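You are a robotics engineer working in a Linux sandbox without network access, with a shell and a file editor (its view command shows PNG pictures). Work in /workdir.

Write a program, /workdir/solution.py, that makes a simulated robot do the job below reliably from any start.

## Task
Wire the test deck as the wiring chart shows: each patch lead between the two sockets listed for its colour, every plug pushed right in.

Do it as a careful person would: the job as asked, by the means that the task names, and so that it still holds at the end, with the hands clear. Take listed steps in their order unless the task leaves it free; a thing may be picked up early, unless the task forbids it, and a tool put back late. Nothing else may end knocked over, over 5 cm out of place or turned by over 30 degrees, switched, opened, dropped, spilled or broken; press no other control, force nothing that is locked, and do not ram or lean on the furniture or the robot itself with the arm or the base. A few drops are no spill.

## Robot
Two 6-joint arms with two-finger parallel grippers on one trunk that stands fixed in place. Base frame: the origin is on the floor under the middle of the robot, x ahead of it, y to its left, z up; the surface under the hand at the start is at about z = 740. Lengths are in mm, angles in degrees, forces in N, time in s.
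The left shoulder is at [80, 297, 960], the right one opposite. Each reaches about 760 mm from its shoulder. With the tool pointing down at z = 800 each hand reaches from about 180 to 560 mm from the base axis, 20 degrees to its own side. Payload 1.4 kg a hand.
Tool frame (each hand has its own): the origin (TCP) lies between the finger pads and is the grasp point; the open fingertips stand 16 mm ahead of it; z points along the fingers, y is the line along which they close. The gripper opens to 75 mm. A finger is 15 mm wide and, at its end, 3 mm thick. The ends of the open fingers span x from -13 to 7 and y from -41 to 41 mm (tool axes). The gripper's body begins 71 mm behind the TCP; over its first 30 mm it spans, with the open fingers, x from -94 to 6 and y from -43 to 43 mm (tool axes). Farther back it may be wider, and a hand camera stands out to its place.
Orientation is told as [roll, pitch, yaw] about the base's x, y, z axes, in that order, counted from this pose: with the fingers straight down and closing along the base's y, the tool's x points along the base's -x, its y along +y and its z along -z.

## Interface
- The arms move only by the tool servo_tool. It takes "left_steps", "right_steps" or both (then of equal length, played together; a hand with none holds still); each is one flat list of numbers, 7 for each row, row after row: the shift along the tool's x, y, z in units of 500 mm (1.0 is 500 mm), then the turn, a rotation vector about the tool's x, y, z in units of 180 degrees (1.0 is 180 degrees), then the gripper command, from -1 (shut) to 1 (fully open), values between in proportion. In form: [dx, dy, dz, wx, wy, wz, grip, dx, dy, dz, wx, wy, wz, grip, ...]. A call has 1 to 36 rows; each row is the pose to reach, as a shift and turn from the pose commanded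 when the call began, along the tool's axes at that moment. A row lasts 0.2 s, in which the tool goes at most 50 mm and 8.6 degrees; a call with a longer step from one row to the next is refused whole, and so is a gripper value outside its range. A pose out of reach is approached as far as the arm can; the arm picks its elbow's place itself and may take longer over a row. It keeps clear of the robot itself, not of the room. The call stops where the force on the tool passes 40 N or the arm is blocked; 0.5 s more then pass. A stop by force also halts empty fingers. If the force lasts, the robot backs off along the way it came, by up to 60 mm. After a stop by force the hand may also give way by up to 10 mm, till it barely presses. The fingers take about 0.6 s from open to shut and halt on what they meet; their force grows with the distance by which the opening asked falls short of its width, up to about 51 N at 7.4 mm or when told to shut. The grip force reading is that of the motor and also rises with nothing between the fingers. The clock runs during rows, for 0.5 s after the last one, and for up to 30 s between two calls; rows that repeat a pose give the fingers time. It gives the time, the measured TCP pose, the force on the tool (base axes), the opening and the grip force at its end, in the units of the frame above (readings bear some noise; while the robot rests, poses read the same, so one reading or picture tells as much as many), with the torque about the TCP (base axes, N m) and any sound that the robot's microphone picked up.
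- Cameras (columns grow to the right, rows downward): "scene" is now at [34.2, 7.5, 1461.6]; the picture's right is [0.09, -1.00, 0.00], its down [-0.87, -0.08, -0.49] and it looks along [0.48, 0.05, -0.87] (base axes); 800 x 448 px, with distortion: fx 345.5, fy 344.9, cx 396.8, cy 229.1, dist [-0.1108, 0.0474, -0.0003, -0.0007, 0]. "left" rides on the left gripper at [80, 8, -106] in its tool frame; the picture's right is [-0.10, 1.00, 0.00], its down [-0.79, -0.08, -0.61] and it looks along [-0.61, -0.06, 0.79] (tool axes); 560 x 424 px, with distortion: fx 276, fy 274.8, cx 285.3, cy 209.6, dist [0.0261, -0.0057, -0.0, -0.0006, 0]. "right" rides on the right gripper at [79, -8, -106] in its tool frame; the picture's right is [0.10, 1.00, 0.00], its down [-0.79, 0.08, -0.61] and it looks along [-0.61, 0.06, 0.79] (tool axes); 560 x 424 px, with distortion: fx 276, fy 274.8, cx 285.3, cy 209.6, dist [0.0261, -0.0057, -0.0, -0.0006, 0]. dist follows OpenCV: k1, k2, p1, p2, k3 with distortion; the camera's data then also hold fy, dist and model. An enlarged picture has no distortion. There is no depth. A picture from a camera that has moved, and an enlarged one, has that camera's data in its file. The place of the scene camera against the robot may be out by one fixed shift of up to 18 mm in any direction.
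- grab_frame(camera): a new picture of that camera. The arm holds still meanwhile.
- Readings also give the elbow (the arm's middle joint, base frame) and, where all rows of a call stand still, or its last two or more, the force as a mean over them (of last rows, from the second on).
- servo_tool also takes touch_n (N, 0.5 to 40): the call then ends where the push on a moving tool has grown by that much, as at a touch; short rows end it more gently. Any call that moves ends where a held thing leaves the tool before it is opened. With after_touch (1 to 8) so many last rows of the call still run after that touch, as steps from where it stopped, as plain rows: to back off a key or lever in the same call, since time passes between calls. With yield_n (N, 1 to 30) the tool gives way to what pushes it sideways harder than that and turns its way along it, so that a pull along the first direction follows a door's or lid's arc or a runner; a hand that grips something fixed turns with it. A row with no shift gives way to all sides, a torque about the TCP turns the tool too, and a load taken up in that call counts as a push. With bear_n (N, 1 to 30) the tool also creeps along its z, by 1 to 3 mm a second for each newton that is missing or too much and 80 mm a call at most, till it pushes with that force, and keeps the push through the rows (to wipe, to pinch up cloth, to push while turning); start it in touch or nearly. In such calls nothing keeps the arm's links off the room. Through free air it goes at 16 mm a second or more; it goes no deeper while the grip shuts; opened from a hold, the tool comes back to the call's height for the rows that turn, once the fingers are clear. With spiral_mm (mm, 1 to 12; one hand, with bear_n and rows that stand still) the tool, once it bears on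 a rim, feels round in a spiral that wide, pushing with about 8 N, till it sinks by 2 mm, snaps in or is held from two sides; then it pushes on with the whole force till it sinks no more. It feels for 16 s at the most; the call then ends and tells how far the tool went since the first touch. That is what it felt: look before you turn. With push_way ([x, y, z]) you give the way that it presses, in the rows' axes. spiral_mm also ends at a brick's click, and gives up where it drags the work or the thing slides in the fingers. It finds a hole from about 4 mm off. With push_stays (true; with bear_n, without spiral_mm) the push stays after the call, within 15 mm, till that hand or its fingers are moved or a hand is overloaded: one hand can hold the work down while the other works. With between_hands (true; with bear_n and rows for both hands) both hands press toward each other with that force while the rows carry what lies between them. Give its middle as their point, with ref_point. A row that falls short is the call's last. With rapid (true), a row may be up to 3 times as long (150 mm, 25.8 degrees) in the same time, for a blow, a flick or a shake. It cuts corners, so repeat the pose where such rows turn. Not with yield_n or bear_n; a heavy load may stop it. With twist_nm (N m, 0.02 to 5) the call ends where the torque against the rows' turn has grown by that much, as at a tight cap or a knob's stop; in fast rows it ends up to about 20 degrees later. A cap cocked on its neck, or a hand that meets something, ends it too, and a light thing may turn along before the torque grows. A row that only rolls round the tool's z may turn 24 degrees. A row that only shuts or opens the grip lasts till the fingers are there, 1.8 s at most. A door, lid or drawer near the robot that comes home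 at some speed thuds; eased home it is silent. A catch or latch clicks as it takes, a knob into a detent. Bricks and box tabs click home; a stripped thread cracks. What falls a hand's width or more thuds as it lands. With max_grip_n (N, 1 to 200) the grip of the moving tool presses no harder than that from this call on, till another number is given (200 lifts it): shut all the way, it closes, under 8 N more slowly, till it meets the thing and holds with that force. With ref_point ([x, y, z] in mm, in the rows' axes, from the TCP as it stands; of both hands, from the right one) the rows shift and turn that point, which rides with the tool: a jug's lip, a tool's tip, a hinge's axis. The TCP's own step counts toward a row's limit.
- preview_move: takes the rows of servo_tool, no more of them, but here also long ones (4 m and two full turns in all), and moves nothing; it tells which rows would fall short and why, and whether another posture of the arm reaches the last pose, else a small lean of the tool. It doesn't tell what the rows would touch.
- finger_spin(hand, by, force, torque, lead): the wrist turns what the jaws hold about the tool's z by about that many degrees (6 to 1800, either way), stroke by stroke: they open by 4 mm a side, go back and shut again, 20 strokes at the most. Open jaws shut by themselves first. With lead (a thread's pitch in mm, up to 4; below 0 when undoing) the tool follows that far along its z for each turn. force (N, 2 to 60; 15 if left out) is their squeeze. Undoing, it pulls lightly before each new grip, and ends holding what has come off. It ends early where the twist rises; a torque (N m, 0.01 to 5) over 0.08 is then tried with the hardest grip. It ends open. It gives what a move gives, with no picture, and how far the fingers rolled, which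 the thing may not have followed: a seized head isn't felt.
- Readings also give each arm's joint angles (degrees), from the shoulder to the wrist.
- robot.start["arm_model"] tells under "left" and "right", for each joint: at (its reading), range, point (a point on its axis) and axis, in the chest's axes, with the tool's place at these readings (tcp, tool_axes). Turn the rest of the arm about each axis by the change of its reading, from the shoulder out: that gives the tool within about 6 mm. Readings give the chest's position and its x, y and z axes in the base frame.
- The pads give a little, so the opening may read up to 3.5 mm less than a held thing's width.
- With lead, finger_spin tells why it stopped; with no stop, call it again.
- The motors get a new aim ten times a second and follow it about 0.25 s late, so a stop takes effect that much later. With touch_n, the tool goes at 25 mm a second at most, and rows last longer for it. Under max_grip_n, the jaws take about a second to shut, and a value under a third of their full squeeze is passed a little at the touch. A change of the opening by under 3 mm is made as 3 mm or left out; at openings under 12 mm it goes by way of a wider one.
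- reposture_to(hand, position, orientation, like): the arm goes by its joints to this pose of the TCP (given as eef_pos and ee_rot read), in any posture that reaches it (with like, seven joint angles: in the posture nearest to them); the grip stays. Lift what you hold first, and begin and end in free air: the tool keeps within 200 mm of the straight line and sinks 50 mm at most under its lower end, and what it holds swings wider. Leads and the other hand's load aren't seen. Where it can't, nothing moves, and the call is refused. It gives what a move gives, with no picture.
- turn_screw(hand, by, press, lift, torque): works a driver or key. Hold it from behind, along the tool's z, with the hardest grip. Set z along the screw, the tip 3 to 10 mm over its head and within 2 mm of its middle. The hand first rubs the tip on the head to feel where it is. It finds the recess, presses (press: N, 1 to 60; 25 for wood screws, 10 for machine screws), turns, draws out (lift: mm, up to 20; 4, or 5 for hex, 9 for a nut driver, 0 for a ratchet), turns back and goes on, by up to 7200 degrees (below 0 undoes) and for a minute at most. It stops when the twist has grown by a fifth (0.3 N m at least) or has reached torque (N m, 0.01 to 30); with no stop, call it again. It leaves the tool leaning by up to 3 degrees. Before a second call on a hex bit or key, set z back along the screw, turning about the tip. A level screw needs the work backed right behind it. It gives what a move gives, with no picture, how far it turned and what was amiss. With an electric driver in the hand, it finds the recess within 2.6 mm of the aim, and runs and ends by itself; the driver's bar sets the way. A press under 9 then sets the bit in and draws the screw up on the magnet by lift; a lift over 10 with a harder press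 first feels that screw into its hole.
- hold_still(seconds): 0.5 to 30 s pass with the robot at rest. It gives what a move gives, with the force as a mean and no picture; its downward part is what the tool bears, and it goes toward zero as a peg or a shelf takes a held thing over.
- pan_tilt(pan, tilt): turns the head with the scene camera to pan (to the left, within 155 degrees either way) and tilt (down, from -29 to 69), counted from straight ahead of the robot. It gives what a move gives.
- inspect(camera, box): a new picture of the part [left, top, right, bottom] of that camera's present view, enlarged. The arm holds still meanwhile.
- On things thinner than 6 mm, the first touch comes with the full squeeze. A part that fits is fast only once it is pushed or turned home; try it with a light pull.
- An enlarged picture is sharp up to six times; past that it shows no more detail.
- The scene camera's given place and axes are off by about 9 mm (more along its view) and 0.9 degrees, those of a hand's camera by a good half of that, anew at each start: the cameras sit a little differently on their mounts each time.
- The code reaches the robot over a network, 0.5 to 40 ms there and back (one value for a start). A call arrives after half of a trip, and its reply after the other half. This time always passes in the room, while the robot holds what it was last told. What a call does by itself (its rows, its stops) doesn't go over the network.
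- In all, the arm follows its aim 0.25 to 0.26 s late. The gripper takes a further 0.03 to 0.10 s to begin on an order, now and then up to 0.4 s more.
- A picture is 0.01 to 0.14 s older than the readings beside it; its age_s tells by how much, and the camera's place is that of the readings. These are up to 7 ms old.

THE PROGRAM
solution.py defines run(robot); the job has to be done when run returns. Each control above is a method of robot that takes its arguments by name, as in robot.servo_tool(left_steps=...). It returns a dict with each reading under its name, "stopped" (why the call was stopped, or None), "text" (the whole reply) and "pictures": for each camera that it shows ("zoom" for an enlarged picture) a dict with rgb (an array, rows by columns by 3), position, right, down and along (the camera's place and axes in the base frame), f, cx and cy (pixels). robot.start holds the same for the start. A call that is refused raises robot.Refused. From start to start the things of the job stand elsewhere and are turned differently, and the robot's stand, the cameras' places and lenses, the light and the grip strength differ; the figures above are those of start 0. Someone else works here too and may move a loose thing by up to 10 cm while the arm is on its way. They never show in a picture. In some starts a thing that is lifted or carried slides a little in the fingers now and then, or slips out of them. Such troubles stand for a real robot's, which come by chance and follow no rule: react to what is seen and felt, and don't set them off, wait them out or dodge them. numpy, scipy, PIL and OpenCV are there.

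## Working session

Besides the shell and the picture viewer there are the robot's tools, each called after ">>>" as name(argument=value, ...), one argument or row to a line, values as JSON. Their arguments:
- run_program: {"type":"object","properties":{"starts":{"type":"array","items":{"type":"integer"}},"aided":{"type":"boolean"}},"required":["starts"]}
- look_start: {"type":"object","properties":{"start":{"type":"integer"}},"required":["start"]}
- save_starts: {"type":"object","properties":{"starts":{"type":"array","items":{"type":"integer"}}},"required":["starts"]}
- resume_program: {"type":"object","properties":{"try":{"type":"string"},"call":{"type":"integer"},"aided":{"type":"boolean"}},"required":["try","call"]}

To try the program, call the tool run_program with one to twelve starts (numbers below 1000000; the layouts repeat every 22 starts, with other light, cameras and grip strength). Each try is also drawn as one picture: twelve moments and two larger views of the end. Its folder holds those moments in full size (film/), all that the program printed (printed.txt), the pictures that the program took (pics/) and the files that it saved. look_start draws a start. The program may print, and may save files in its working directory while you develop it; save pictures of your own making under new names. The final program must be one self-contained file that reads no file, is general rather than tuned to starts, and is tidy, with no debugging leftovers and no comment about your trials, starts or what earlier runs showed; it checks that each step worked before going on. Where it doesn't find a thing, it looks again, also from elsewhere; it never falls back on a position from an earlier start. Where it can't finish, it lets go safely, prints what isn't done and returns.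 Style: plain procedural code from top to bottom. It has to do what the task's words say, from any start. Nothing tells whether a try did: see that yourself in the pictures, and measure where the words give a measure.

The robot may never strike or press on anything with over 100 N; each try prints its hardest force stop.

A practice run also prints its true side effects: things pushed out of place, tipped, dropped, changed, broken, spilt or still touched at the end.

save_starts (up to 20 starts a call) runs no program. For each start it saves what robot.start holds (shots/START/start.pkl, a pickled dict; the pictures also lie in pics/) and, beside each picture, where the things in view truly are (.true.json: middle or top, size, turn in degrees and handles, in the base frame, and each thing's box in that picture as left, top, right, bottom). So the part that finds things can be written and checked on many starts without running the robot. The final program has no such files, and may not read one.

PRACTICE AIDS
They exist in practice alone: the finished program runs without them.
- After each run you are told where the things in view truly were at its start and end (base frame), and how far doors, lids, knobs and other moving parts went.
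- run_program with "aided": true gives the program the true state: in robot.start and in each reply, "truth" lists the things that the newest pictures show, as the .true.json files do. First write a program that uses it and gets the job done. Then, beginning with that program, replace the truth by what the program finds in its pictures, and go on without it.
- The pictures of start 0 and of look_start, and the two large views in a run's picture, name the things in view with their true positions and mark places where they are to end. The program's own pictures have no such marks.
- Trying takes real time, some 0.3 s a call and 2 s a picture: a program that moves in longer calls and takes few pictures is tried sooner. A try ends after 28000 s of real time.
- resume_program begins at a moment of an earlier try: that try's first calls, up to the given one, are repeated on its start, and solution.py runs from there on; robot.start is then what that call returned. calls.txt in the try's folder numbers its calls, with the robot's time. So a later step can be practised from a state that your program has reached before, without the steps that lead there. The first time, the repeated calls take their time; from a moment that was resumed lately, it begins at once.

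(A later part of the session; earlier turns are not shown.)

```bash
cd /workdir; cat dev/p_work.py
```

```text
# ---------------------------------------------------------------- picking up and laying out

STRIP = DECK_FRONT - 50
PICK_OPENING = 24
GRIP_POINT = np.array([1.5, 0, 10])


def ready_pose(hand):
    return np.array([330, 390 * SIDE[hand], 980]), facing(0)


def clearance(position, axes):
    """How far the hand keeps from the deck, with what stands on it, and from the chart."""
    points = position + HAND @ axes.T
    x, y, z = in_deck(points).T
    box = np.max([DECK_FRONT - x, x - DECK_REAR, abs(y) - DECK_HALF, z], 0)
    fittings = np.max([-58 - x, x - 115, abs(y) - 170, z - 38], 0)
    return (np.min([box, fittings, -behind_chart(points)], 0) - BULGE).min()


def grasp_pose(plan):
    axes = facing(plan.plug.way + (0 if plan.backward else 180), plan.lean, plan.roll)
    return plan.plug.at - axes @ (GRIP_POINT + [max(plan.lean - 12, 0) / 8, 0, abs(plan.lean) / 12 + abs(plan.roll) / 10]), axes


def is_direct(plan):
    """Whether the grasp lets the hand go on to plug in: it serves the socket and is upright, with the pin toward its camera."""
    return plan.hand in plan.takers and plan.lean <= 12 and not plan.backward


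def grasp_cost(plan):
    position, axes = grasp_pose(plan)
    spare = min(room(plan.hand, position, axes), room(plan.hand, position - 70 * axes[:, 2], axes))
    clear = clearance(position, axes)
    if min(spare, clear) < 2:
        return np.inf
    failed = sum(2 + (plan.hand == old.hand and plan.lean == old.lean) for old in S.failed if length(plan.plug.at - old.plug.at) < 15)
    return (1.5 * max(9 - spare, 0) + 3 * max(10 - clear, 0) + 40 * (not is_direct(plan)) + 10 * plan.backward + 60 * plan.plug.crowd
            + 0.02 * plan.lean ** 2 + 0.4 * abs(plan.roll) + 0.2 * max(-SIDE[plan.hand] * plan.plug.at[1] - 20, 0) + 12 * failed)


def plan_pick(plugs, takers, limit, finder=find_plugs):
    """The best way to take one of the plugs, or None."""
    plans = [SimpleNamespace(plug=plug, hand=hand, lean=lean, roll=roll, backward=backward, takers=takers, finder=finder)
             for plug, hand, lean, roll, backward in product(plugs, SIDE, range(-24, 37, 12), (-15, 0, 15), (False, True))]
    best = min(plans, key=grasp_cost, default=None)
    return best if best and grasp_cost(best) < limit else None


def above(hand, point, heading=None):
    """A pose at the point, or as near to it as the hand gets, with the fingers as upright as they can be."""
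    point = np.array(point, float)
    for _ in range(40):
        out = outward(hand, point)
        for lean in range(0, 51, 10):
            axes = turn("z", out) @ turn("y", -lean) @ facing(0 if heading is None else np.clip((heading - out + 180) % 360 - 180, -100, 100))
            if room(hand, point, axes) > 6:
                return point, axes
        point += 10 * np.sign(330 - length(point[:2] - [60, 300 * SIDE[hand]])) * turn("z", out)[:, 0]
    raise Setback(f"the {hand} hand can't get near {point.round()}")


def check_hold(hand, least=9):
    if not least < S.now[hand + "_opening"] < 12.5:
        raise Setback("its plug isn't between the fingers")


def pick(plan, colour):
    """Takes the planned plug or piece of cord, looking at it twice on the way down."""
    hand, (position, axes) = plan.hand, grasp_pose(plan)
    S.opening[hand] = 40
    path = [above(hand, [*(position - 70 * axes[:, 2])[:2], 940], bearing(-axes[:, 0])), (position - 70 * axes[:, 2], axes)]
    move({hand: path, OTHER[hand]: [ready_pose(OTHER[hand])]})
    for within, step, height in ((90, 1.0, 32), (55, 0.5, 14)):
        old = plan.plug
        seen = plan.finder(map_table([look(hand)], hand, colour, old.at[:2, None] + [-within, within], step), 0.35)
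        seen = [new for new in seen if length(new.at - old.at) < within / 3 and abs(np.cos(np.radians(new.way - old.way))) > 0.8]
        if not seen:
            raise Setback("it wasn't where it had been seen")
        plan.plug = seen[0]
        plan.backward ^= np.cos(np.radians(plan.plug.way - old.way)) < 0
        position, axes = grasp_pose(plan)
        S.opening[hand] = PICK_OPENING if height < 20 else 40
        move({hand: [(position - height * axes[:, 2], axes)]}, 20)
    settle(hand, position - 14 * axes[:, 2], axes, 4)
    shake(hand, [(position - height * axes[:, 2], axes) for height in (12, 9, 6, 4, 2, 0, -1, -1)], [2] * 7 + [0])
    log("   down", axes.T @ (pose(hand)[0] - position))  #DBG
    set_grip(hand, 0, max_grip_n=200)
    log("   grip", S.now[hand + "_opening"], S.now[hand + "_gripper_force"])  #DBG
    check_hold(hand, 9 if is_direct(plan) else 1)
    move({hand: [(position + 40 * UP, axes)]}, 20)


def rise(hand, z):
    position, axes = pose(hand)
    if position[2] < z - 20:
        move({hand: [(position + 20 * UP, axes), above(hand, [*position[:2], z], bearing(-axes[:, 0]))]}, 25)


def lay_out(hand, across, side, overhang):
    """Lifts the held plug till the other one hangs free, sets that one down and drags it along the deck's front.

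    It comes to lie this far across, with its pin toward that side; overhang is how far ahead of the hand it hangs.
    """
    rise(hand, 900)
    start = pose(hand)[0]
    x, y, _ = in_deck(start)
    path = [above(hand, [*start[:2], 1090], 0)]
    if abs(y) > DECK_HALF and x > DECK_FRONT:
        path.append(above(hand, on_deck([STRIP - overhang, np.sign(y) * max(abs(y), DECK_HALF + 100), 1090 - DECK_Z]), 0))
    setting = [above(hand, on_deck([STRIP - overhang, across + side * out, z - DECK_Z]), 0) for out, z in ((70, 1090), (60, 1040), (0, 990), (-195, 930))]
    move({hand: path + setting[:1] * 8}, 25)
    move({hand: setting[1:]}, 20)
    check_hold(hand, 1)


def put_down(hand, across, heading, z):
    """Opens the hand at this height in front of the deck, and lifts it clear."""
    position, axes = above(hand, on_deck([STRIP, across, z - DECK_Z]), heading)
    move({hand: [above(hand, [*position[:2], 880], heading), (position, axes)]}, 20)
    set_grip(hand, PICK_OPENING)
    rise(hand, 950)


# ---------------------------------------------------------------- turning the plug upright

USUAL_HOLD = np.array([0, 0, 5.5, 12, 0])


def meeting_pose(holder, across):
    """A nearly level pose in front of the deck, at which the other hand gets all around the held plug."""
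    side = SIDE[holder]
    out = np.clip(side * across, -60, 180)
    return np.array([340, out * side, 930]), facing((8 + out / 10) * side, out / 20 - 12, -62 * side)


def helper_axes(holder, axes, slant, roll, skew):
    """The other hand's axes: it comes from the side of a held plug of this slant, and skew turns it toward the pin's tip."""
    side = SIDE[holder]
    return axes @ turn("y", slant) @ turn("z", roll * side) @ np.array([[0, side, 0], [0, 0, side], [1, 0, 0]]) @ turn("y", -skew)


def show_plug(holder):
    """Takes the other hand's camera to the held plug's side and gives what it sees."""
    position, axes = pose(holder)
    own = helper_axes(holder, axes, -30, 20, -20)
    move({OTHER[holder]: [(position + axes @ PIVOT - own @ [10, 0, 80], own)]})
    return see_from_side(holder)


def turn_by_pin(holder, plug, shift):
    """The other hand takes the pin and turns the plug in the holder's loosened grip, till it points nearly along the fingers."""
    helper, (position, axes), (front, way) = OTHER[holder], pose(holder), plug_axes(plug)
    slant = min(plug[3], 98)
    own = helper_axes(holder, axes, slant, 0, 42)
    other = position + axes @ (front + 4 * way - shift) - own @ [-10, 0, 10]
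    move({helper: [(other - 50 * own[:, 2], own)]})
    try:
        move({helper: [(other, own)]}, 15)
        settle(helper, other, own, 2.5)
        set_grip(helper, 0, max_grip_n=200)
        log("   pin", S.now[helper + "_opening"], own.T @ (pose(helper)[0] - other))  #DBG
        held_snap(holder, "pin")  #DBG
        if S.now[helper + "_opening"] < 1.2:
            return
        off = turn("y", plug[3]) @ (plug - USUAL_HOLD)[:3]
        if abs(off[0]) > 5 or abs(off[2]) > 4:
            set_grip(holder, 20)
            move({holder: [(position + axes @ off, axes)]}, 10)
            settle(holder, position + axes @ off, axes, 2)
            set_grip(holder, 0, max_grip_n=200)
            log("   regrip", off, S.now[holder + "_opening"])  #DBG
            off = np.zeros(3)
        set_grip(holder, 0, max_grip_n=6)
        (position, axes), (other, own) = pose(holder), pose(helper)
        centre = position + axes @ (PIVOT + [0, 0, off[2]] - shift)
        turns = [spin(angle * axes[:, 1]) for angle in np.linspace(0, USUAL_HOLD[3] - 3 - slant, 10)[1:]]
        move({helper: [(centre + by @ (other - centre), by @ own) for by in turns]}, 15)
        log("   turned", S.now[helper + "_opening"], S.now[holder + "_opening"], S.now[holder + "_gripper_force"], S.now[helper + "_contact_force"], spin_between(pose(helper)[1], turns[-1] @ own))  #DBG
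        held_snap(holder, "turned")  #DBG
    finally:
        set_grip(holder, 0, max_grip_n=200)
        set_grip(helper, PICK_OPENING)
        other, own = pose(helper)
        move({helper: [(other - 50 * own[:, 2], own)]}, 25)


def turn_upright(holder, across):
    """Turns the held plug so that its pin points nearly along the fingers; gives how it is then held."""
    helper = OTHER[holder]
    rise(holder, 890)
    move({holder: [meeting_pose(holder, across)]}, 25)
    check_hold(holder)
    S.opening[helper] = PICK_OPENING
    try:
        for attempt in range(4):
            plug, shift = show_plug(holder)
            if (abs(plug - USUAL_HOLD) < [5, 1, 5.5, 14, 1]).all():
                return plug
            if attempt == 3:
                raise Setback("its plug couldn't be turned upright")
            turn_by_pin(holder, plug, shift)
            check_hold(holder)
    finally:
        move({helper: [ready_pose(helper)]})


# ---------------------------------------------------------------- plugging in

def pin_tip(plug):
    front, way = plug_axes(plug)
    return front + PIN_LENGTH * way


def socket_pose(plug, heading, top, gap):
    """The tool's pose that has the held plug upright with its pin's tip this far over the socket's top."""
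    axes = facing(heading, plug[3])
    axes = spin(np.degrees(np.cross(axes @ plug_axes(plug)[1], -UP))) @ axes
    return top + gap * UP - axes @ pin_tip(plug), axes


def socket_heading(hand, plug, socket, wish=None):
    """The hand's heading at a socket, as near to the wish as is comfortable, and how far its joints then stay from their limits."""
    top, options = on_deck(SOCKETS[socket]), []
    wish = outward(hand, top) / 2 if wish is None else wish
    for heading in range(-100, 101, 10):
        spare = min(room(hand, *socket_pose(plug, heading, top, gap)) for gap in (-PIN_LENGTH, 60))
        options.append((min(spare, 18) - 0.08 * abs(heading - wish), heading, spare))
    return max(options)[1:]


def socket_seen(hand, socket):
    """Where the socket's top lies by the hand's camera, in the terms of the arm's own readings."""
    guess = look(hand)
    seen = register(guess, S.deck_print, MARKS, (12, 5, 3), (8, 3))
    if seen is None:
        raise Setback("the hand's camera couldn't make out the deck")
    top = guess["at"] + guess["axes"] @ seen["axes"].T @ (on_deck(SOCKETS[socket]) - seen["at"])
    log("   socket", seen["matched"], top - on_deck(SOCKETS[socket]), spin_between(guess["axes"], seen["axes"]))  #DBG
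    dump("deck_%04d_%s" % (S.robot.n, S.colour), {**seen, "rgb": cv2.imencode(".jpg", seen["rgb"], [1, 97])[1], "socket": socket, "deck": (S.deck_origin, S.deck_axes)})  #DBG
    return top


def tip_offset(hand, plug, top):
    position, axes = pose(hand)
    return position + axes @ pin_tip(plug) - top


def find_hole(hand, plug, heading, top, sunk):
    """Lowers the pin onto the socket and, unless it sinks this deep, rubs it about in a spiral till it drops in.

    The soft arm gives way outward as far as upward, so the aim goes inward as it presses down.
    """
    inward = -turn("z", outward(hand, top))[:, 0]
    settle(hand, *socket_pose(plug, heading, top, 4), 1.5)
    log("   aim", tip_offset(hand, plug, top) @ turn("z", heading), heading, outward(hand, top))  #DBG
    gaps = [*np.linspace(4, -7, 13), -7]
    shake(hand, [socket_pose(plug, heading, top + (0.5 + 0.7 * max(0.7 - gap, 0)) * inward, gap) for gap in gaps], [2.3] * 13 + [0])
    rim = tip_offset(hand, plug, top)[2]
    log("   in", tip_offset(hand, plug, top) @ turn("z", heading), S.now[hand + "_contact_force"])  #DBG
    for inner, outer in ((0.5, 3.5), (2.5, 5.5)):
        if tip_offset(hand, plug, top)[2] < max(sunk, rim - 2):
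            return
        spiral = [radius * turn("z", 37 * n)[:, 0] for n, radius in enumerate(np.linspace(inner, outer, 33))] + [0, 0]
        shake(hand, [socket_pose(plug, heading, top + 5.5 * inward + shift, rim - 6) for shift in spiral], [2.5] * 34 + [0])
        log("   feel", tip_offset(hand, plug, top) @ turn("z", heading), S.now[hand + "_contact_force"])  #DBG


def push_home(hand, plug, top):
    """Pushes the pin in, rocking and twisting it where it binds; tells whether it snapped home."""
    way = plug_axes(plug)[1]
    still = np.zeros((11, 3))
    rocking = [4 * turn("z", 4 * angle)[:, 0] + 10 * np.sin(np.radians(2 * angle)) * way for angle in np.linspace(0, 180, 17)] + [*still[:2]]

    def bear(force, turns):
        play({hand: [(np.zeros(3), angle) for angle in turns]}, bear_n=force, push_way=way.tolist(), ref_point=(pin_tip(plug) - 6 * way).tolist())
        log("   push", force, tip_offset(hand, plug, top), S.now[hand + "_contact_force"], S.now.get("heard"))  #DBG
        return "snap" in S.now.get("heard", "")

    snapped = bear(14, still)
    for force, turns in [(23, still)] + [(30, rocking)] * 3:
        offset = tip_offset(hand, plug, top)
        if snapped or offset[2] > -7 or length(offset[:2]) > 8:
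            break
        snapped = bear(force, turns)
    held_snap(hand, "in")  #DBG
    return bear(2, still) or snapped


def sweep(hand, plug, heading, top):
    """Circles the socket with the pin to push aside any cord that lies across it."""
    circle = [top + min(angle / 20, 18) * turn("z", angle)[:, 0] for angle in range(0, 751, 30)]
    move({hand: [socket_pose(plug, heading, point, 1.5) for point in circle] + [socket_pose(plug, heading, top, 5)]}, 10)


def leaving(hand, position, axes):
    """The open hand's way from a seated plug, clear of its cord."""
    return [(position + 25 * UP, axes), (position + 70 * UP + 30 * axes[:, 0], axes),
            above(hand, position + 170 * UP + 50 * axes[:, 0], bearing(-axes[:, 0]))]


def insert(hand, plug, socket, wish, height, clear):
    """Puts the held plug into the socket, coming in at this height, and sweeping it clear if told to; tells whether it went home."""
    heading, top = socket_heading(hand, plug, socket, wish)[0], on_deck(SOCKETS[socket])
    height = max(gap for gap in range(22, height + 1, 10) if gap == 22 or room(hand, *socket_pose(plug, heading, top, gap)) > 3)
    move({hand: [socket_pose(plug, heading, top, height)]}, 25)
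    for sunk in (-1.5, -3.3):
        move({hand: [socket_pose(plug, heading, top, 22)]}, 20)
        check_hold(hand)
        top, plug = socket_seen(hand, socket), see_from_behind(hand, plug)
        move({hand: [socket_pose(plug, heading, top, 7)]}, 15)
        if clear:
            sweep(hand, plug, heading, top)
        find_hole(hand, plug, heading, top, sunk)
        if push_home(hand, plug, top):
            return True
        if tip_offset(hand, plug, top)[2] < -7:
            pull_out(hand, plug, top)
            break
    move({hand: [socket_pose(plug, heading, top, max(height, 40))]}, 15)
    return False


def plug_in(hand, socket, across, wish, height):
    """Turns the held plug upright, plugs it in and lets go. Each new attempt comes with the hand, and so the cord, turned otherwise."""
    for attempt, heading in enumerate((wish, -50 * np.sign(wish), 90 * np.sign(wish))):
        if insert(hand, turn_upright(hand, across), socket, heading, height, attempt > 0):
            S.seated.add(socket)
            set_grip(hand, PICK_OPENING)
            log("   open", S.now[hand + "_contact_force"])  #DBG
            move({hand: leaving(hand, *pose(hand))}, 30)
            return
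    raise Setback(f"its plug didn't go home in socket {socket + 1}")


def pull_out(hand, plug, top):
    """Draws the held plug's pin out of its socket with the least force that does it."""
    way = [-float(x) for x in plug_axes(plug)[1]]
    for force in (8, 14, 20, 25, 30, 30):
        if tip_offset(hand, plug, top)[2] > -7:
            return
        stay(hand, 7, bear_n=force, push_way=way)
        log("   pull", force, tip_offset(hand, plug, top), S.now[hand + "_contact_force"], S.now.get("heard"))  #DBG
    stay(hand, 12, bear_n=2, push_way=way)
    set_grip(hand, PICK_OPENING)
    raise Setback("its plug is stuck")


def unplug(hand, socket):
    """Takes a seated plug out again."""
    heading = socket_heading(hand, USUAL_HOLD, socket)[0]
    S.opening[hand] = PICK_OPENING + 6
    move({hand: leaving(hand, *socket_pose(USUAL_HOLD, heading, on_deck(SOCKETS[socket]), -PIN_LENGTH - 10))[:0:-1]}, 30)
    top = socket_seen(hand, socket)
    position, axes = socket_pose(USUAL_HOLD, heading, top, -PIN_LENGTH)
    move({hand: [(position + 12 * UP + 25 * axes[:, 0], axes), (position + 2 * UP, axes)]}, 15)
    settle(hand, position, axes, 2)
    set_grip(hand, 0, max_grip_n=200)
    log("   regrip", tip_offset(hand, USUAL_HOLD, top), S.now[hand + "_opening"])  #DBG
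    try:
        check_hold(hand)
        pull_out(hand, USUAL_HOLD, top)
    except Setback:
        set_grip(hand, PICK_OPENING)
        raise
    S.seated.discard(socket)


# ---------------------------------------------------------------- the job

TABLE_RANGE = (170, 760), (-560, 660)
TIME_LIMIT = 9000


def table_maps(colour):
    """Maps of the table, each from a further search: the front by the scene camera, all of it, and its sides by the hands' cameras."""
    move({hand: [ready_pose(hand)] for hand in SIDE})
    front = on_deck([[x, y, TABLE_Z - DECK_Z] for x in (-250, 20) for y in (-400, 400)])
    overview("f_%04d_%s" % (S.robot.n, colour))  #DBG
    yield map_table(scene_views(front, 3, 1), "scene", colour, np.percentile(front[:, :2], (0, 100), 0).T)
    move({hand: [rest_pose(hand)] for hand in SIDE})
    yield map_table(table_views(), "scene", colour, TABLE_RANGE)
    for hand, side in SIDE.items():
        views = []
        for x, y in ((230, 60), (250, 380), (450, 380)):
            move({hand: [above(hand, [x, y * side, 950], 0)]})
            views.append(look(hand))
        move({hand: [ready_pose(hand)]})
        yield map_table(views, hand, colour, TABLE_RANGE)


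def hands_for(socket):
    """The hands that reach a socket well, the nearer one first."""
    across = on_deck(SOCKETS[socket])[1]
    near = "left" if across > 0 else "right"
    return [near] + [OTHER[near]] * bool(abs(across) < 70 and socket_heading(OTHER[near], USUAL_HOLD, socket)[1] > 9)


def resting_place(socket, taker):
    """How far across the deck the loose plug of a lead should lie while its other plug is in this socket."""
    row, across, _ = SOCKETS[socket]
    return across + SIDE[taker] * (100 if row > 0 else 175)


def take_loose_lead(colour, takers):
    """Picks up a lead that isn't plugged in anywhere, by a plug or else by its cord; gives the plan that it followed."""
    tables = []
    for table in table_maps(colour):
        tables.append(table)
        plugs = find_plugs(table)[:2]
        plan = plan_pick(plugs, takers, 110 if len(plugs) + len(tables) > 2 else 40)
        if plan:
            break
    else:
        plan = plan_pick([cord for table in tables[1:] for cord in find_cords(table)], [], 200, find_cords)
    if plan is None:
        raise Setback("no part of it was found where a hand can take it")
    return take(plan, colour)


def take(plan, colour):
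    """Picks as planned, and keeps the plan in mind if that fails."""
    log(colour, "t=%d" % S.now["time_s"], "#%d" % S.robot.n, plan.hand, plan.lean, plan.roll, plan.backward, is_direct(plan), plan.finder.__name__, "cost", grasp_cost(plan), in_deck(plan.plug.at)[:2], plan.plug.way)  #DBG
    S.failed.append(copy(plan))
    pick(plan, colour)
    S.failed.pop()
    return plan


def plug_first(hand, colour, socket, tries):
    """Lays the held lead out so that its other plug can be taken later, and plugs the held one in."""
    takers = hands_for(sum(S.wiring[colour]) - socket)
    taker = hand if hand in takers else takers[0]
    lay_out(hand, resting_place(socket, taker) + SIDE[taker] * (0, 0, 30, -25, 55)[tries % 5], SIDE[taker], 40)
    rear = SOCKETS[socket][0] > 0
    plug_in(hand, socket, on_deck(SOCKETS[socket])[1], (70 if rear else 20) * SIDE[taker], 22 if rear and not S.seated else 62)


def lay_down(hand, taker, overhang):
    """Lays the held lead along the deck's front so that the taker can take its hanging plug."""
    side = SIDE[taker]
    across = side * (180 if hand == taker else 50) - S.deck_origin[1]
    lay_out(hand, across, side, overhang)
    put_down(hand, across - 300 * side, (-90 if overhang < 0 else 90) * side, 768)


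def begin_lead(colour, tries):
    """Plugs one end of a loose lead in, front row first, or else lays the lead out for a hand that can do so."""
    sockets = S.wiring[colour]
    takers = [hand for hand in hands_for(sockets[0]) if hand in hands_for(sockets[1])] or list(SIDE)
    plan = take_loose_lead(colour, takers)
    hand = plan.hand
    if is_direct(plan):
        plug_first(hand, colour, min(sockets, key=lambda n: (SOCKETS[n][0], -SIDE[hand] * SOCKETS[n][1])), tries)
    else:
        lay_down(hand, hand if hand in takers else OTHER[hand], 0 if plan.finder is find_cords else -40 if plan.backward else 40)


def end_lead(colour, tries):
    """Plugs the loose end of a lead in. Where that can't be taken, the other end comes out again to lay the lead out anew."""
    first, second = sorted(S.wiring[colour], key=lambda n: n not in S.seated)
    anchor, takers = on_deck(SOCKETS[first]), hands_for(second)
    plan = plan_pick([plug for plug in find_plugs(next(table_maps(colour)))[:2] if length(plug.at - anchor) < 300], takers, 75)
    if plan is None:
        log(colour, "t=%d" % S.now["time_s"], "#%d" % S.robot.n, "UNPLUG")  #DBG
        hands = hands_for(first)
        hand = min(hands, key=lambda hand: (hand not in takers, -SIDE[hand] * SOCKETS[first][1]))
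        unplug(hand, first)
        plug_first(hand, colour, first, tries)
    elif is_direct(take(plan, colour)):
        toward = bearing(SOCKETS[first] * [1, 1.1, 1] - SOCKETS[second])
        plug_in(plan.hand, second, anchor[1], np.clip(toward, -60, 60), 112)
    else:
        taker = plan.hand if plan.hand in takers else takers[0]
        rise(plan.hand, 860)
        put_down(plan.hand, resting_place(first, taker), (90 if plan.backward else -90) * SIDE[taker], 768)


def let_go(colour):
    """After a setback: lays down what a hand still holds, and takes both hands up and aside."""
    anchors = S.seated & set(S.wiring[colour])
    for hand in sorted(SIDE, key=S.opening.get, reverse=True):
        with suppress(Setback):
            if S.opening[hand] == 0 and S.now[hand + "_opening"] > 1:
                if anchors:
                    rise(hand, 900)
                    put_down(hand, resting_place(min(anchors), hand), -90 * SIDE[hand], 785)
                else:
                    lay_down(hand, hand, 20)
        with suppress(Setback):
            set_grip(hand, PICK_OPENING)
            rise(hand, 970)
        with suppress(Setback):
            move({hand: [ready_pose(hand)]})


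def wire(colour):
    for tries in range(8):
        seated = len(S.seated & set(S.wiring[colour]))
        if seated == 2 or S.now["time_s"] > TIME_LIMIT:
            return
        S.colour = colour  #DBG
        save_state("st_%s_%d" % (colour, S.robot.n))  #DBG
        try:
            (end_lead if seated else begin_lead)(colour, tries)
        except Setback as setback:
            log("SETBACK", colour, "#%d" % S.robot.n, setback)  #DBG
            let_go(colour)


def lead_order():
    """The leads within the rear row first, those within the front row last, and the others from the middle outward."""
    def rank(colour):
        sockets = SOCKETS[list(S.wiring[colour])]
        return -sockets[:, 0].sum(), abs(sockets[sockets[:, 0].argmin(), 1])

    return sorted(S.wiring, key=rank)


def empty_sockets():
    """The sockets that look as they did before any plug was in."""
    move({hand: [ready_pose(hand)] for hand in SIDE})
    picture = grey(sample([deck_view()], on_deck(PRINT_GRID))[0])
    likeness = []
    for row, col in np.round((PRINT_GRID[0, 0, :2] - SOCKETS[:, :2]) / PRINT_STEP).astype(int):
        likeness.append(cv2.matchTemplate(picture[row - 24:row + 24, col - 24:col + 24], S.deck_print[row - 20:row + 20, col - 20:col + 20], cv2.TM_CCOEFF_NORMED).max())
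    log("   likeness", " ".join("%d%s" % (100 * x, "*" * (n in S.seated)) for n, x in enumerate(likeness)))  #DBG
    return set(np.flatnonzero(np.array(likeness) > 0.9))
```

```bash
cd /workdir; cat dev/p_deck.py dev/p_setup.py dev/p_held.py dev/p_plugs.py
```

```text
# ---------------------------------------------------------------- the deck

PRINT_STEP = 0.5
PRINT_GRID = level_grid((-100, 136), (-196, 196), 0, PRINT_STEP)
MARKS = np.array([socket + [ahead, 0, 0] for socket in SOCKETS for ahead in (0, -19, 22)])


def socket_pattern(radius):
    """A socket's brightness by the distance from its middle: a dark disc with a bright ring."""
    return (np.clip(radius - 6, 0, 1) + 0.5 * np.exp(-(radius - 2.7) ** 2)).astype(np.float32)


def find_deck(views):
    """The deck's origin and axes from its two rows of sockets, or None."""
    grid = level_grid((220, 720), (-420, 450), DECK_Z)
    picture = np.pad(grey(sample(views, grid)[0]), 10, mode="edge")
    score = cv2.matchTemplate(picture, socket_pattern(np.hypot(*np.mgrid[-10:11, -10:11])), cv2.TM_CCOEFF_NORMED)
    spots = np.array([grid[row, col] for row, col, _ in peaks(score, 40, 15)])
    hits, seen = np.zeros(16, bool), None
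    for first in spots:
        for span in first - spots:
            apart = round(length(span) / 44)
            if not 3 <= apart <= 7 or span[1] < 1.2 * abs(span[0]):
                continue
            axes = turn("z", bearing(span) - 90) * length(span) / (44 * apart)
            for n in (0, 8):
                gaps = length((first + (SOCKETS - SOCKETS[n]) @ axes.T)[:, None] - spots)
                if (gaps.min(1) < 5).sum() > hits.sum():
                    hits, seen = gaps.min(1) < 5, spots[gaps.argmin(1)]
    if hits.sum() < 13:
        return None
    fit = least_squares(lambda p: (SOCKETS[hits] @ turn("z", p[2]).T + [p[0], p[1], DECK_Z] - seen[hits]).ravel(), [*seen[hits].mean(0)[:2], 0])
    return np.array([*fit.x[:2], DECK_Z]), turn("z", fit.x[2])


def register(view, pattern, marks, searches, slack):
    """The view with its pose corrected so that the pattern's marks fall where it shows them, or None.

    searches are the distances within which the marks are sought, pass by pass; slack is how far the pose may be off.
    """
    start, change, about = view, np.zeros(6), view["at"] + 140 * view["axes"][:, 2]

    def changed(c):
        return {**start, "at": about + spin(c[3:]) @ (start["at"] - about) + c[:3], "axes": spin(c[3:]) @ start["axes"]}

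    for search in searches:
        rough = search > 15
        pad, half = int(search / PRINT_STEP), int((21 if rough else 10) / PRINT_STEP)
        grid = level_grid((-100 - search, 136 + search), (-196 - search, 196 + search), 0, PRINT_STEP)
        picture, seen = sample([view], on_deck(grid))
        picture, points, pixels = grey(picture), [], []
        for mark in SOCKETS if rough else marks:
            row, col = np.round((PRINT_GRID[0, 0, :2] - mark[:2]) / PRINT_STEP).astype(int) - half
            if seen[row + pad:row + pad + 2 * half, col + pad:col + pad + 2 * half].mean() < (0.5 if rough else 0.98):
                continue
            place, value = summit(cv2.matchTemplate(picture[row:row + 2 * (half + pad), col:col + 2 * (half + pad)],
                                                    pattern[row:row + 2 * half, col:col + 2 * half], cv2.TM_CCOEFF_NORMED))
            if value > (0.5 if rough else 0.7):
                points.append(on_deck(mark))
                pixels.append(project(view, on_deck(mark - np.append((place - pad) * PRINT_STEP, 0))))
        if len(points) < 4:
            return None
        points, pixels = np.array(points), np.array(pixels)

        def misses(c):
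            return (onto_level(changed(c), pixels, DECK_Z) - points)[:, :2]

        if rough:
            shifts = misses(change)
            change[:2] -= shifts[(length(shifts[:, None] - shifts) < 16).sum(1).argmax()]
        change = least_squares(lambda c: np.append(np.arcsinh(misses(c) / (search / 12)), c / np.repeat(slack, 3)), change, loss="soft_l1").x
        view = changed(change)
    matched = (length(misses(change)) < 1).sum()
    return {**view, "matched": matched} if matched >= 4 else None


# ---------------------------------------------------------------- getting to know the place

def rest_pose(hand):
    return np.array([160, 615 * SIDE[hand], 1010]), facing(60 * SIDE[hand], 15)


def scene_views(points, across, down):
    """Enlarged pictures of the scene camera that cover the points, in tiles."""
    camera, reach = as_view(S.scene), S.scene["dist"]
    xy = (project(camera, np.array(points, float)) - camera["centre"]) / camera["f"]
    square = (xy ** 2).sum(1, keepdims=True)
    pixels = camera["centre"] + camera["f"] * xy * (1 + reach[0] * square + reach[1] * square ** 2)
    size = np.ptp(pixels, axis=0) / [across, down]
    half = np.maximum(size / 2 + 5, (size[::-1] / 2 + 5) * [800 / 448, 448 / 800])
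    views = []
    for tile in np.ndindex(across, down):
        middle = np.clip(pixels.min(0) + size * np.add(tile, 0.5), half, [800, 448] - half)
        reply = S.robot.inspect(camera="scene", box=[int(x) for x in (*middle - half, *middle + half)])
        views.append({**as_view(reply["pictures"]["zoom"]), **S.scene_pose})
    return views


def table_views():
    return scene_views([[x, y, TABLE_Z] for x in (160, 800) for y in (-560, 0, 640)], 3, 3)


def deck_view():
    return scene_views(on_deck([[x, y, 0] for x in (-100, 136) for y in (-200, 200)]), 1, 1)[0]


def survey(tilt):
    """Finds the deck and reads the chart with the scene camera; tells whether that worked."""
    S.now = S.robot.pan_tilt(pan=0, tilt=tilt)
    S.scene, S.scene_pose = S.robot.grab_frame(camera="scene")["pictures"]["scene"], {}
    views = table_views()
    deck = find_deck(views)
    if deck is None:
        return False
    S.deck_origin, S.deck_axes = deck
    close = register(deck_view(), socket_pattern(np.min([length(PRINT_GRID - socket) for socket in SOCKETS], 0)), SOCKETS, (7, 3), (20, 3))
    if close is None:
        return False
    S.scene_pose = {"at": close["at"], "axes": close["axes"]}
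    views = [{**view, **S.scene_pose} for view in views]
    picture = sample([close], on_deck(PRINT_GRID))[0]
    S.deck_print, S.white["scene"] = grey(picture), np.median(picture[60:-60, 60:-60].reshape(-1, 3), 0)
    chart = read_chart(views)
    if chart is None:
        return False
    S.wiring, S.chart_corners = chart
    return True


def fingertips(views):
    """The pixels of the open fingers' tips, in pictures of one hand's camera with different things behind them."""
    light = np.max([view["rgb"].max(2) for view in views], 0).astype(np.float32)
    tips = []
    for side in (-1, 1):
        left, top = project(views[0], np.array([6, 39 * side, 16])).astype(int) - 36
        window = cv2.resize(light[top:top + 90, left:left + 72], None, fx=4, fy=4, interpolation=cv2.INTER_CUBIC)
        _, parts, boxes, _ = cv2.connectedComponentsWithStats((window < np.mean(np.percentile(window, (2, 85)))).astype(np.uint8))
        rows, cols = np.nonzero(parts == 1 + boxes[1:, 4].argmax())
        tips.append([left + (cols[rows < rows.min() + 8].mean() - 1.5) / 4, top + (rows.min() - 2) / 4])
    return np.array(tips)


def fit_errors(sightings, tips):
    """Finds the arms' errors, and the base's against the deck, that explain where the hands' cameras were seen to be."""
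    def split(x):
        return {"left": x[:18], "right": x[18:36]}, x[36:]

    def misses(x):
        errors, base = split(x)
        parts = [(errors[hand] - USUAL_ERRORS) / ERROR_SPREAD for hand in SIDE] + [base / [15, 15, 1.5, 1]]
        for hand, joints, nominal, seen in sightings:
            view = placed(nominal, *true_pose(hand, joints, errors[hand], base), errors[hand][12:])
            off = view["at"] - seen["at"] + 140 * (view["axes"][:, 2] - seen["axes"][:, 2])
            parts += [off / 0.7, np.degrees(cv2.Rodrigues(view["axes"].T @ seen["axes"])[0].ravel()) / 0.2]
        for hand, (nominal, pixels) in tips.items():
            view = placed(nominal, np.zeros(3), np.eye(3), errors[hand][12:])
            parts.append((project(view, np.array([[6, -39, 16], [6, 39, 16]])) - pixels).ravel() / 0.4)
        return np.concatenate(parts)

    fit = least_squares(misses, np.concatenate([S.errors["left"], S.errors["right"], S.base]), loss="soft_l1", f_scale=2, max_nfev=12)
    S.errors, S.base = split(fit.x)
    if tips: log("fit", len(sightings), abs(fit.fun[40:]).max(), fit.fun[40:].std(), fit.fun[-8:], "\n", S.errors["left"], "\n", S.errors["right"], S.base)  #DBG


def calibrate():
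    """Shows each hand's camera the deck in several postures to learn where the hands truly are; tells whether that worked."""
    sightings, tips = [], {}
    for hand, side in SIDE.items():
        anchor = np.array([S.deck_origin[0] - 90, side * max(side * S.deck_origin[1] + 70, 40), 0])
        views, colours = [], []
        for x, y, z, heading, lean, roll in [(0, 20, 920, -25, 5, 0), (-10, 40, 870, -60, 0, 0), (30, -60, 900, 20, 20, 0), (30, -20, 900, -20, 20, 25),
                                             (40, 30, 835, -10, 22, 0), (110, -10, 840, -35, 25, 0), (20, -50, 880, -25, 50, 0),
                                             (20, 0, 900, -20, 20, -25), (-30, 70, 950, -30, 0, 0), (70, 20, 960, -30, 30, 0)]:
            goal = anchor + [x, y * side, z], facing(heading * side, lean, roll * side)
            if room(hand, *goal) < 4:
                continue
            with suppress(Setback):
                move({hand: [goal]})
            views.append(tool_view(hand, [0, 0, 560, 424]))
            guess = placed(views[-1], *pose(hand), S.errors[hand][12:])
            seen = register(guess, S.deck_print, MARKS, (12, 6, 3) if colours else (55, 12, 6, 3), (20, 8))
            0 and log("  sight", hand, None if seen is None else (seen["matched"], seen["at"] - guess["at"]))  #DBG
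            if seen is not None and seen["matched"] >= (15 if colours else 24):
                sightings.append((hand, joints_now(hand), views[-1], seen))
                picture, shown = sample([seen], on_deck(level_grid((-80, 110), (-170, 170), 0, 3)))
                light = picture[shown]
                colours.append(np.median(light[light.sum(1) > np.median(light.sum(1))], 0))
                if len(colours) in (1, 3):
                    fit_errors(sightings, {})
        move({hand: [rest_pose(hand)]})
        if len(colours) < 4:
            return False
        S.white[hand], tips[hand] = np.median(colours, 0), (views[0], fingertips(views))
        0 and log("white", (np.array(colours) / S.white[hand]).round(2).tolist())  #DBG
    fit_errors(sightings, tips)
    return True


# ---------------------------------------------------------------- the plug in the hand

# A held plug is told by five measures: how far it lies from the PIVOT across itself, along the tool's y and along
# itself, and by its slant (toward the camera) and skew to the fingers.
PIVOT = np.array([-3, 0, 10.5])
FINGER_EDGES = [([6.5, -14], [6.5, 12]), ([4.5, 16], [-3, 16]), ([-6.5, 14], [-22, -2])]


def fit_edges(view, outline, start, searches):
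    """The measures for which an outline best follows the view's edges, and how well it does.

    outline(measures, nudge) gives points for many measures at once; each search gives every measure's step and span.
    """
    smooth = cv2.GaussianBlur(np.sqrt(view["rgb"].astype(np.float32) + 4), (0, 0), 1.5)
    down, right = np.gradient(smooth, axis=(0, 1))
    across = np.array([abs(np.cos(angle) * right + np.sin(angle) * down).max(2) for angle in np.arange(8) * np.pi / 8], np.float32)
    edges = np.array([cv2.GaussianBlur(edge, (0, 0), 1.5) for edge in np.sqrt(np.clip(across - 0.7 * np.roll(across, 4, 0), 0, 0.4))])
    for steps, spans in searches:
        trials = start + np.array(list(product(*[np.arange(-span, span + 1e-6, step) for step, span in zip(steps, spans)])))
        pixels = project(view, outline(trials, 0))
        right, down = np.moveaxis(project(view, outline(trials, 0.05)) - pixels, -1, 0)
        directions = np.round(np.arctan2(right, -down) * 8 / np.pi).astype(int) % 8
        strength = map_coordinates(edges, [directions, pixels[..., 1], pixels[..., 0]], order=1).mean(1)
        start = trials[strength.argmax()]
    S.dots = getattr(S, "dots", [])[-1:] + [pixels[strength.argmax()]]  #DBG
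    return start, strength.max()


def plug_axes(plugs):
    """The middles of held plugs' front faces and the ways of their pins, in the tool's frame."""
    across, aside, along, slant, skew = np.transpose(plugs)
    sin, cos, skew = np.sin(np.radians(slant)), np.cos(np.radians(slant)), np.radians(skew)
    fronts = np.stack([across * cos + (BODY_END + along) * sin, aside, (BODY_END + along) * cos - across * sin], -1)
    return PIVOT + fronts, np.stack([sin * np.cos(skew), np.sin(skew), cos * np.cos(skew)], -1)


def fit_plug(view, plug, searches):
    def outline(plugs, nudge):
        fronts, ways = plug_axes(plugs)
        sight = (fronts - view["at"]) / length(fronts - view["at"])[:, None]
        aside = np.cross(ways, sight)
        aside /= length(aside)[:, None]
        points = ([[along + nudge, side * BODY_RADIUS, 0, 0] for along in np.linspace(-9, -1, 6) for side in (-1, 1)]
                  + [[along + nudge, side * PIN_RADIUS, 0, 0] for along in np.linspace(3, 13, 8) for side in (-1, 1)]
                  + [[0, BODY_RADIUS * np.sin(a), BODY_RADIUS * np.cos(a), 0] for a in np.linspace(-1.1, 1.1, 12) + nudge]
                  + [[PIN_LENGTH - 1.8, 1.8 * np.sin(a), 0, 1.8 * np.cos(a)] for a in np.linspace(-1, 1, 7) + nudge])
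        return fronts[:, None] + np.array(points) @ np.stack([ways, aside, np.cross(ways, aside), np.cross(sight, aside)], 1)

    return fit_edges(view, outline, plug, searches)


def fit_side(view):
    """From a side view: the held plug, how well it fits, and by how much the camera truly lies off its reckoned place."""
    def outline(moves, nudge):
        x, z = np.vstack([np.linspace(a, b, 9) + nudge * np.subtract(b, a) / 10 for a, b in FINGER_EDGES]).T
        points = np.column_stack([x, np.full_like(x, 7.5 * np.sign(view["at"][1])), z]) - PIVOT
        turned = Rotation.from_euler("y", moves[:, 2:], degrees=True).as_matrix() @ points.T
        return PIVOT + turned.transpose(0, 2, 1) + moves[:, None, :2] @ [[1, 0, 0], [0, 0, 1]]

    (x, z, angle), fit = fit_edges(view, outline, np.zeros(3), [((0.6, 0.6, 2.5), (13.2, 13.2, 5)), ((0.2, 0.2, 0.5), (0.8, 0.8, 2.5))])
    back = turn("y", -angle)
    view = {**view, "at": PIVOT + back @ (view["at"] - PIVOT - [x, 0, z]), "axes": back @ view["axes"]}
    plug, quality = fit_plug(view, np.array([1.4, 0, 6, 55, 0]), [((0.7, 1, 0.7, 4, 1), (8.4, 0, 12.6, 72, 0)), ((0.2, 1, 0.2, 1, 1), (1, 0, 1, 5, 0))])
    S.fit = x, z, angle, fit  #DBG
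    return plug, min(fit, quality), -np.array([x, 0, z])


def see_from_side(holder):
    """Looks at the held plug with the other hand's camera; gives what fit_side gives."""
    helper, (position, axes) = OTHER[holder], pose(holder)
    other, own = pose(helper)
    x, y, z = (own.T @ (position + axes @ (PIVOT + [11, 0, 7]) - other) - S.mount[helper]["at"]) @ S.mount[helper]["axes"]
    view = look(helper, [int(n) for n in np.tile([285, 210], 2) + 276 / z * np.array([x - 53, y - 40, x + 53, y + 40])])
    view = {**view, "at": axes.T @ (view["at"] - position), "axes": axes.T @ view["axes"]}
    plug, quality, shift = fit_side(view)
    fit_log("side", view, 2, plug[[0, 2, 3]], quality, np.array(S.fit[:3]), S.fit[3])  #DBG
    if quality < 0.3:
        raise Setback("the plug in the hand couldn't be made out")
    return plug, shift


def see_from_behind(hand, plug):
    """The held plug, refined by the hand's own camera."""
    view = placed(tool_view(hand, [200, 92, 380, 227]), np.zeros(3), np.eye(3), S.errors[hand][12:])
    seen, quality = fit_plug(view, plug, [((1, 0.3, 0.4, 1, 2), (0, 1.8, 6, 0, 6)), ((1, 0.1, 0.1, 1, 1), (0, 0.4, 0.5, 0, 2))])
    fit_log("own", view, 1, seen - plug, quality)  #DBG
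    return seen if quality > 0.3 else plug


# ---------------------------------------------------------------- lying plugs

@lru_cache(None)
def plug_zones(heading, step):
    """Averaging weights for the parts of a lying plug in a level_grid picture; heading is the way of its pin."""
    reach = int(45 / step)
    x, y = -np.mgrid[-reach:reach + 1, -reach:reach + 1] * step
    c, s = np.cos(np.radians(heading)), np.sin(np.radians(heading))
    along, aside = c * x + s * y, abs(c * y - s * x)
    limits = {"body": (-12.5, 12.5, 0, 5.5), "flanks": (-12, 12, 8.5, 11), "front": (16, 26, 3.5, 6), "rear": (-26, -16, 5, 8),
              "pin": (16, 27, 0, 1), "beyond": (33, 42, 0, 2), "cone": (-21, -15, 0, 2), "cord": (-42, -26, 0, 4),
              "fingers": (-20, 10, 9, 20), "core": (-16, 16, 0, 1)}
    zones = {}
    for name, (start, end, inner, outer) in limits.items():
        mask = ramp(along, start - step, start) * ramp(along, end + step, end) * ramp(aside, inner - step, inner) * ramp(aside, outer + step, outer)
        zones[name] = (mask / mask.sum()).astype(np.float32)
    return {**zones, "shape": zones["body"] - zones["flanks"] - 0.4 * zones["front"] - 0.4 * zones["rear"], "line": zones["core"] - zones["flanks"]}


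def behind_chart(points):
    """How far the points lie within the chart's outline, were it a solid wedge; below 0 they are clear of it."""
    left, right = S.chart_corners
    along = (left - right) / length(left - right)
    offset = points - right
    deep = offset @ np.cross(along, UP) - 0.25 * offset[..., 2]
    return np.minimum(deep, np.minimum(offset @ along, length(left - right) - offset @ along))


def map_table(views, camera, colour, bounds, step=1.0):
    """Maps of the table within the bounds: where it is free, has the lead's colour, glints, or has anything lying on it."""
    grid = level_grid(*bounds, TABLE_Z + BODY_RADIUS, step)
    x, y, _ = np.moveaxis(in_deck(grid), -1, 0)
    picture, seen = sample(views, grid)
    picture /= S.white[camera]
    free = seen & ((x < DECK_FRONT) | (x > DECK_REAR) | (abs(y) > DECK_HALF)) & (behind_chart(grid) < 0) & (grid[..., 0] > TABLE_FRONT)
    coarse = np.clip(cv2.resize(picture.mean(2), None, fx=step / 4, fy=step / 4, interpolation=cv2.INTER_AREA) * 120, 1, 255)
    surround = cv2.resize(cv2.medianBlur(coarse.astype(np.uint8), 15), picture.shape[1::-1]) / 120
    share = (colour_share(picture, colour, surround) * seen).astype(np.float32)
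    disc = cv2.getStructuringElement(cv2.MORPH_ELLIPSE, (int(3.5 / step) * 2 + 1,) * 2)
    cords = cv2.dilate(cv2.morphologyEx(share, cv2.MORPH_TOPHAT, disc), disc)
    glint = cv2.dilate(ramp(cv2.morphologyEx(picture.min(2), cv2.MORPH_TOPHAT, disc) / surround, 0.1, 0.4), np.ones((3, 3)))
    tint = np.log(cv2.blur(picture, (3, 3)) + 0.05)
    tint -= 0.7 * tint.mean(2, keepdims=True)
    things = ramp(length(tint - np.median(tint[free | ~free.any()], 0)), 0.25, 0.4).astype(np.float32)
    return SimpleNamespace(grid=grid, step=step, free=free, share=share, cords=cords, glint=glint, things=things)


def find_plugs(table, least=0.56):
    """Lying plugs, the likeliest first: the middle of the body, the way of the pin, and how crowded it is."""
    step = table.step
    reach, play = int(45 / step), int(4 / step)
    maps = [np.pad(m.astype(np.float32), reach + play) for m in (table.share, table.cords, table.glint, table.things)]
    rough = np.array([cv2.filter2D(table.share, -1, plug_zones(heading, step)["shape"]) for heading in range(0, 180, 12)])
    found = []

    def match(row, col, heading):
        window = maps[0][row:row + 2 * (reach + play) + 1, col:col + 2 * (reach + play) + 1]
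        down, right, value = peaks(cv2.matchTemplate(window, plug_zones(heading, step)["shape"], cv2.TM_CCORR), 1, 1)[0]
        return value, row + down, col + right, heading

    for row, col, value in peaks(rough.max(0) * table.free, 8, int(14 / step)):
        if value < 0.3:
            break
        value, row, col, axis = max(match(row, col, 12 * rough[:, row, col].argmax() + change) for change in range(-8, 9, 2))
        own, cord, shine, near = (m[row:row + 2 * reach + 1, col:col + 2 * reach + 1] for m in maps)
        for heading in (axis, axis + 180):
            z = plug_zones(heading, step)
            ends = (z["cord"] * cord + z["cone"] * own + z["pin"] * shine - z["beyond"] * np.maximum(own, cord)).sum()
            found.append(SimpleNamespace(score=value * (1 + ends) / 4, at=table.grid[0, 0] - step * np.array([row - play, col - play, 0]),
                                         way=heading, crowd=(z["fingers"] * near).sum()))
    plugs = []
    for plug in sorted(found, key=lambda plug: -plug.score):
        if all(length(plug.at - other.at) > 16 for other in plugs):
            plugs.append(plug)
    log("   plugs", S.colour, " | ".join("%.2f %d,%d w%d c%.2f" % (p.score, p.at[0], p.at[1], p.way, p.crowd) for p in plugs[:3]))  #DBG
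    return [plug for plug in plugs if plug.score > least]


def find_cords(table, least=0.5):
    """Straight pieces of cord, told as plugs are."""
    zones = [plug_zones(heading, table.step) for heading in range(0, 180, 12)]
    lines = np.array([cv2.filter2D(table.share, -1, zone["line"]) for zone in zones])
    crowd = cv2.blur(table.things * (1 - table.cords), (int(36 / table.step),) * 2)
    return [SimpleNamespace(at=table.grid[row, col], way=12 * lines[:, row, col].argmax(), crowd=crowd[row, col])
            for row, col, value in peaks(lines.max(0) * table.free, 10, int(20 / table.step)) if value > least]
```

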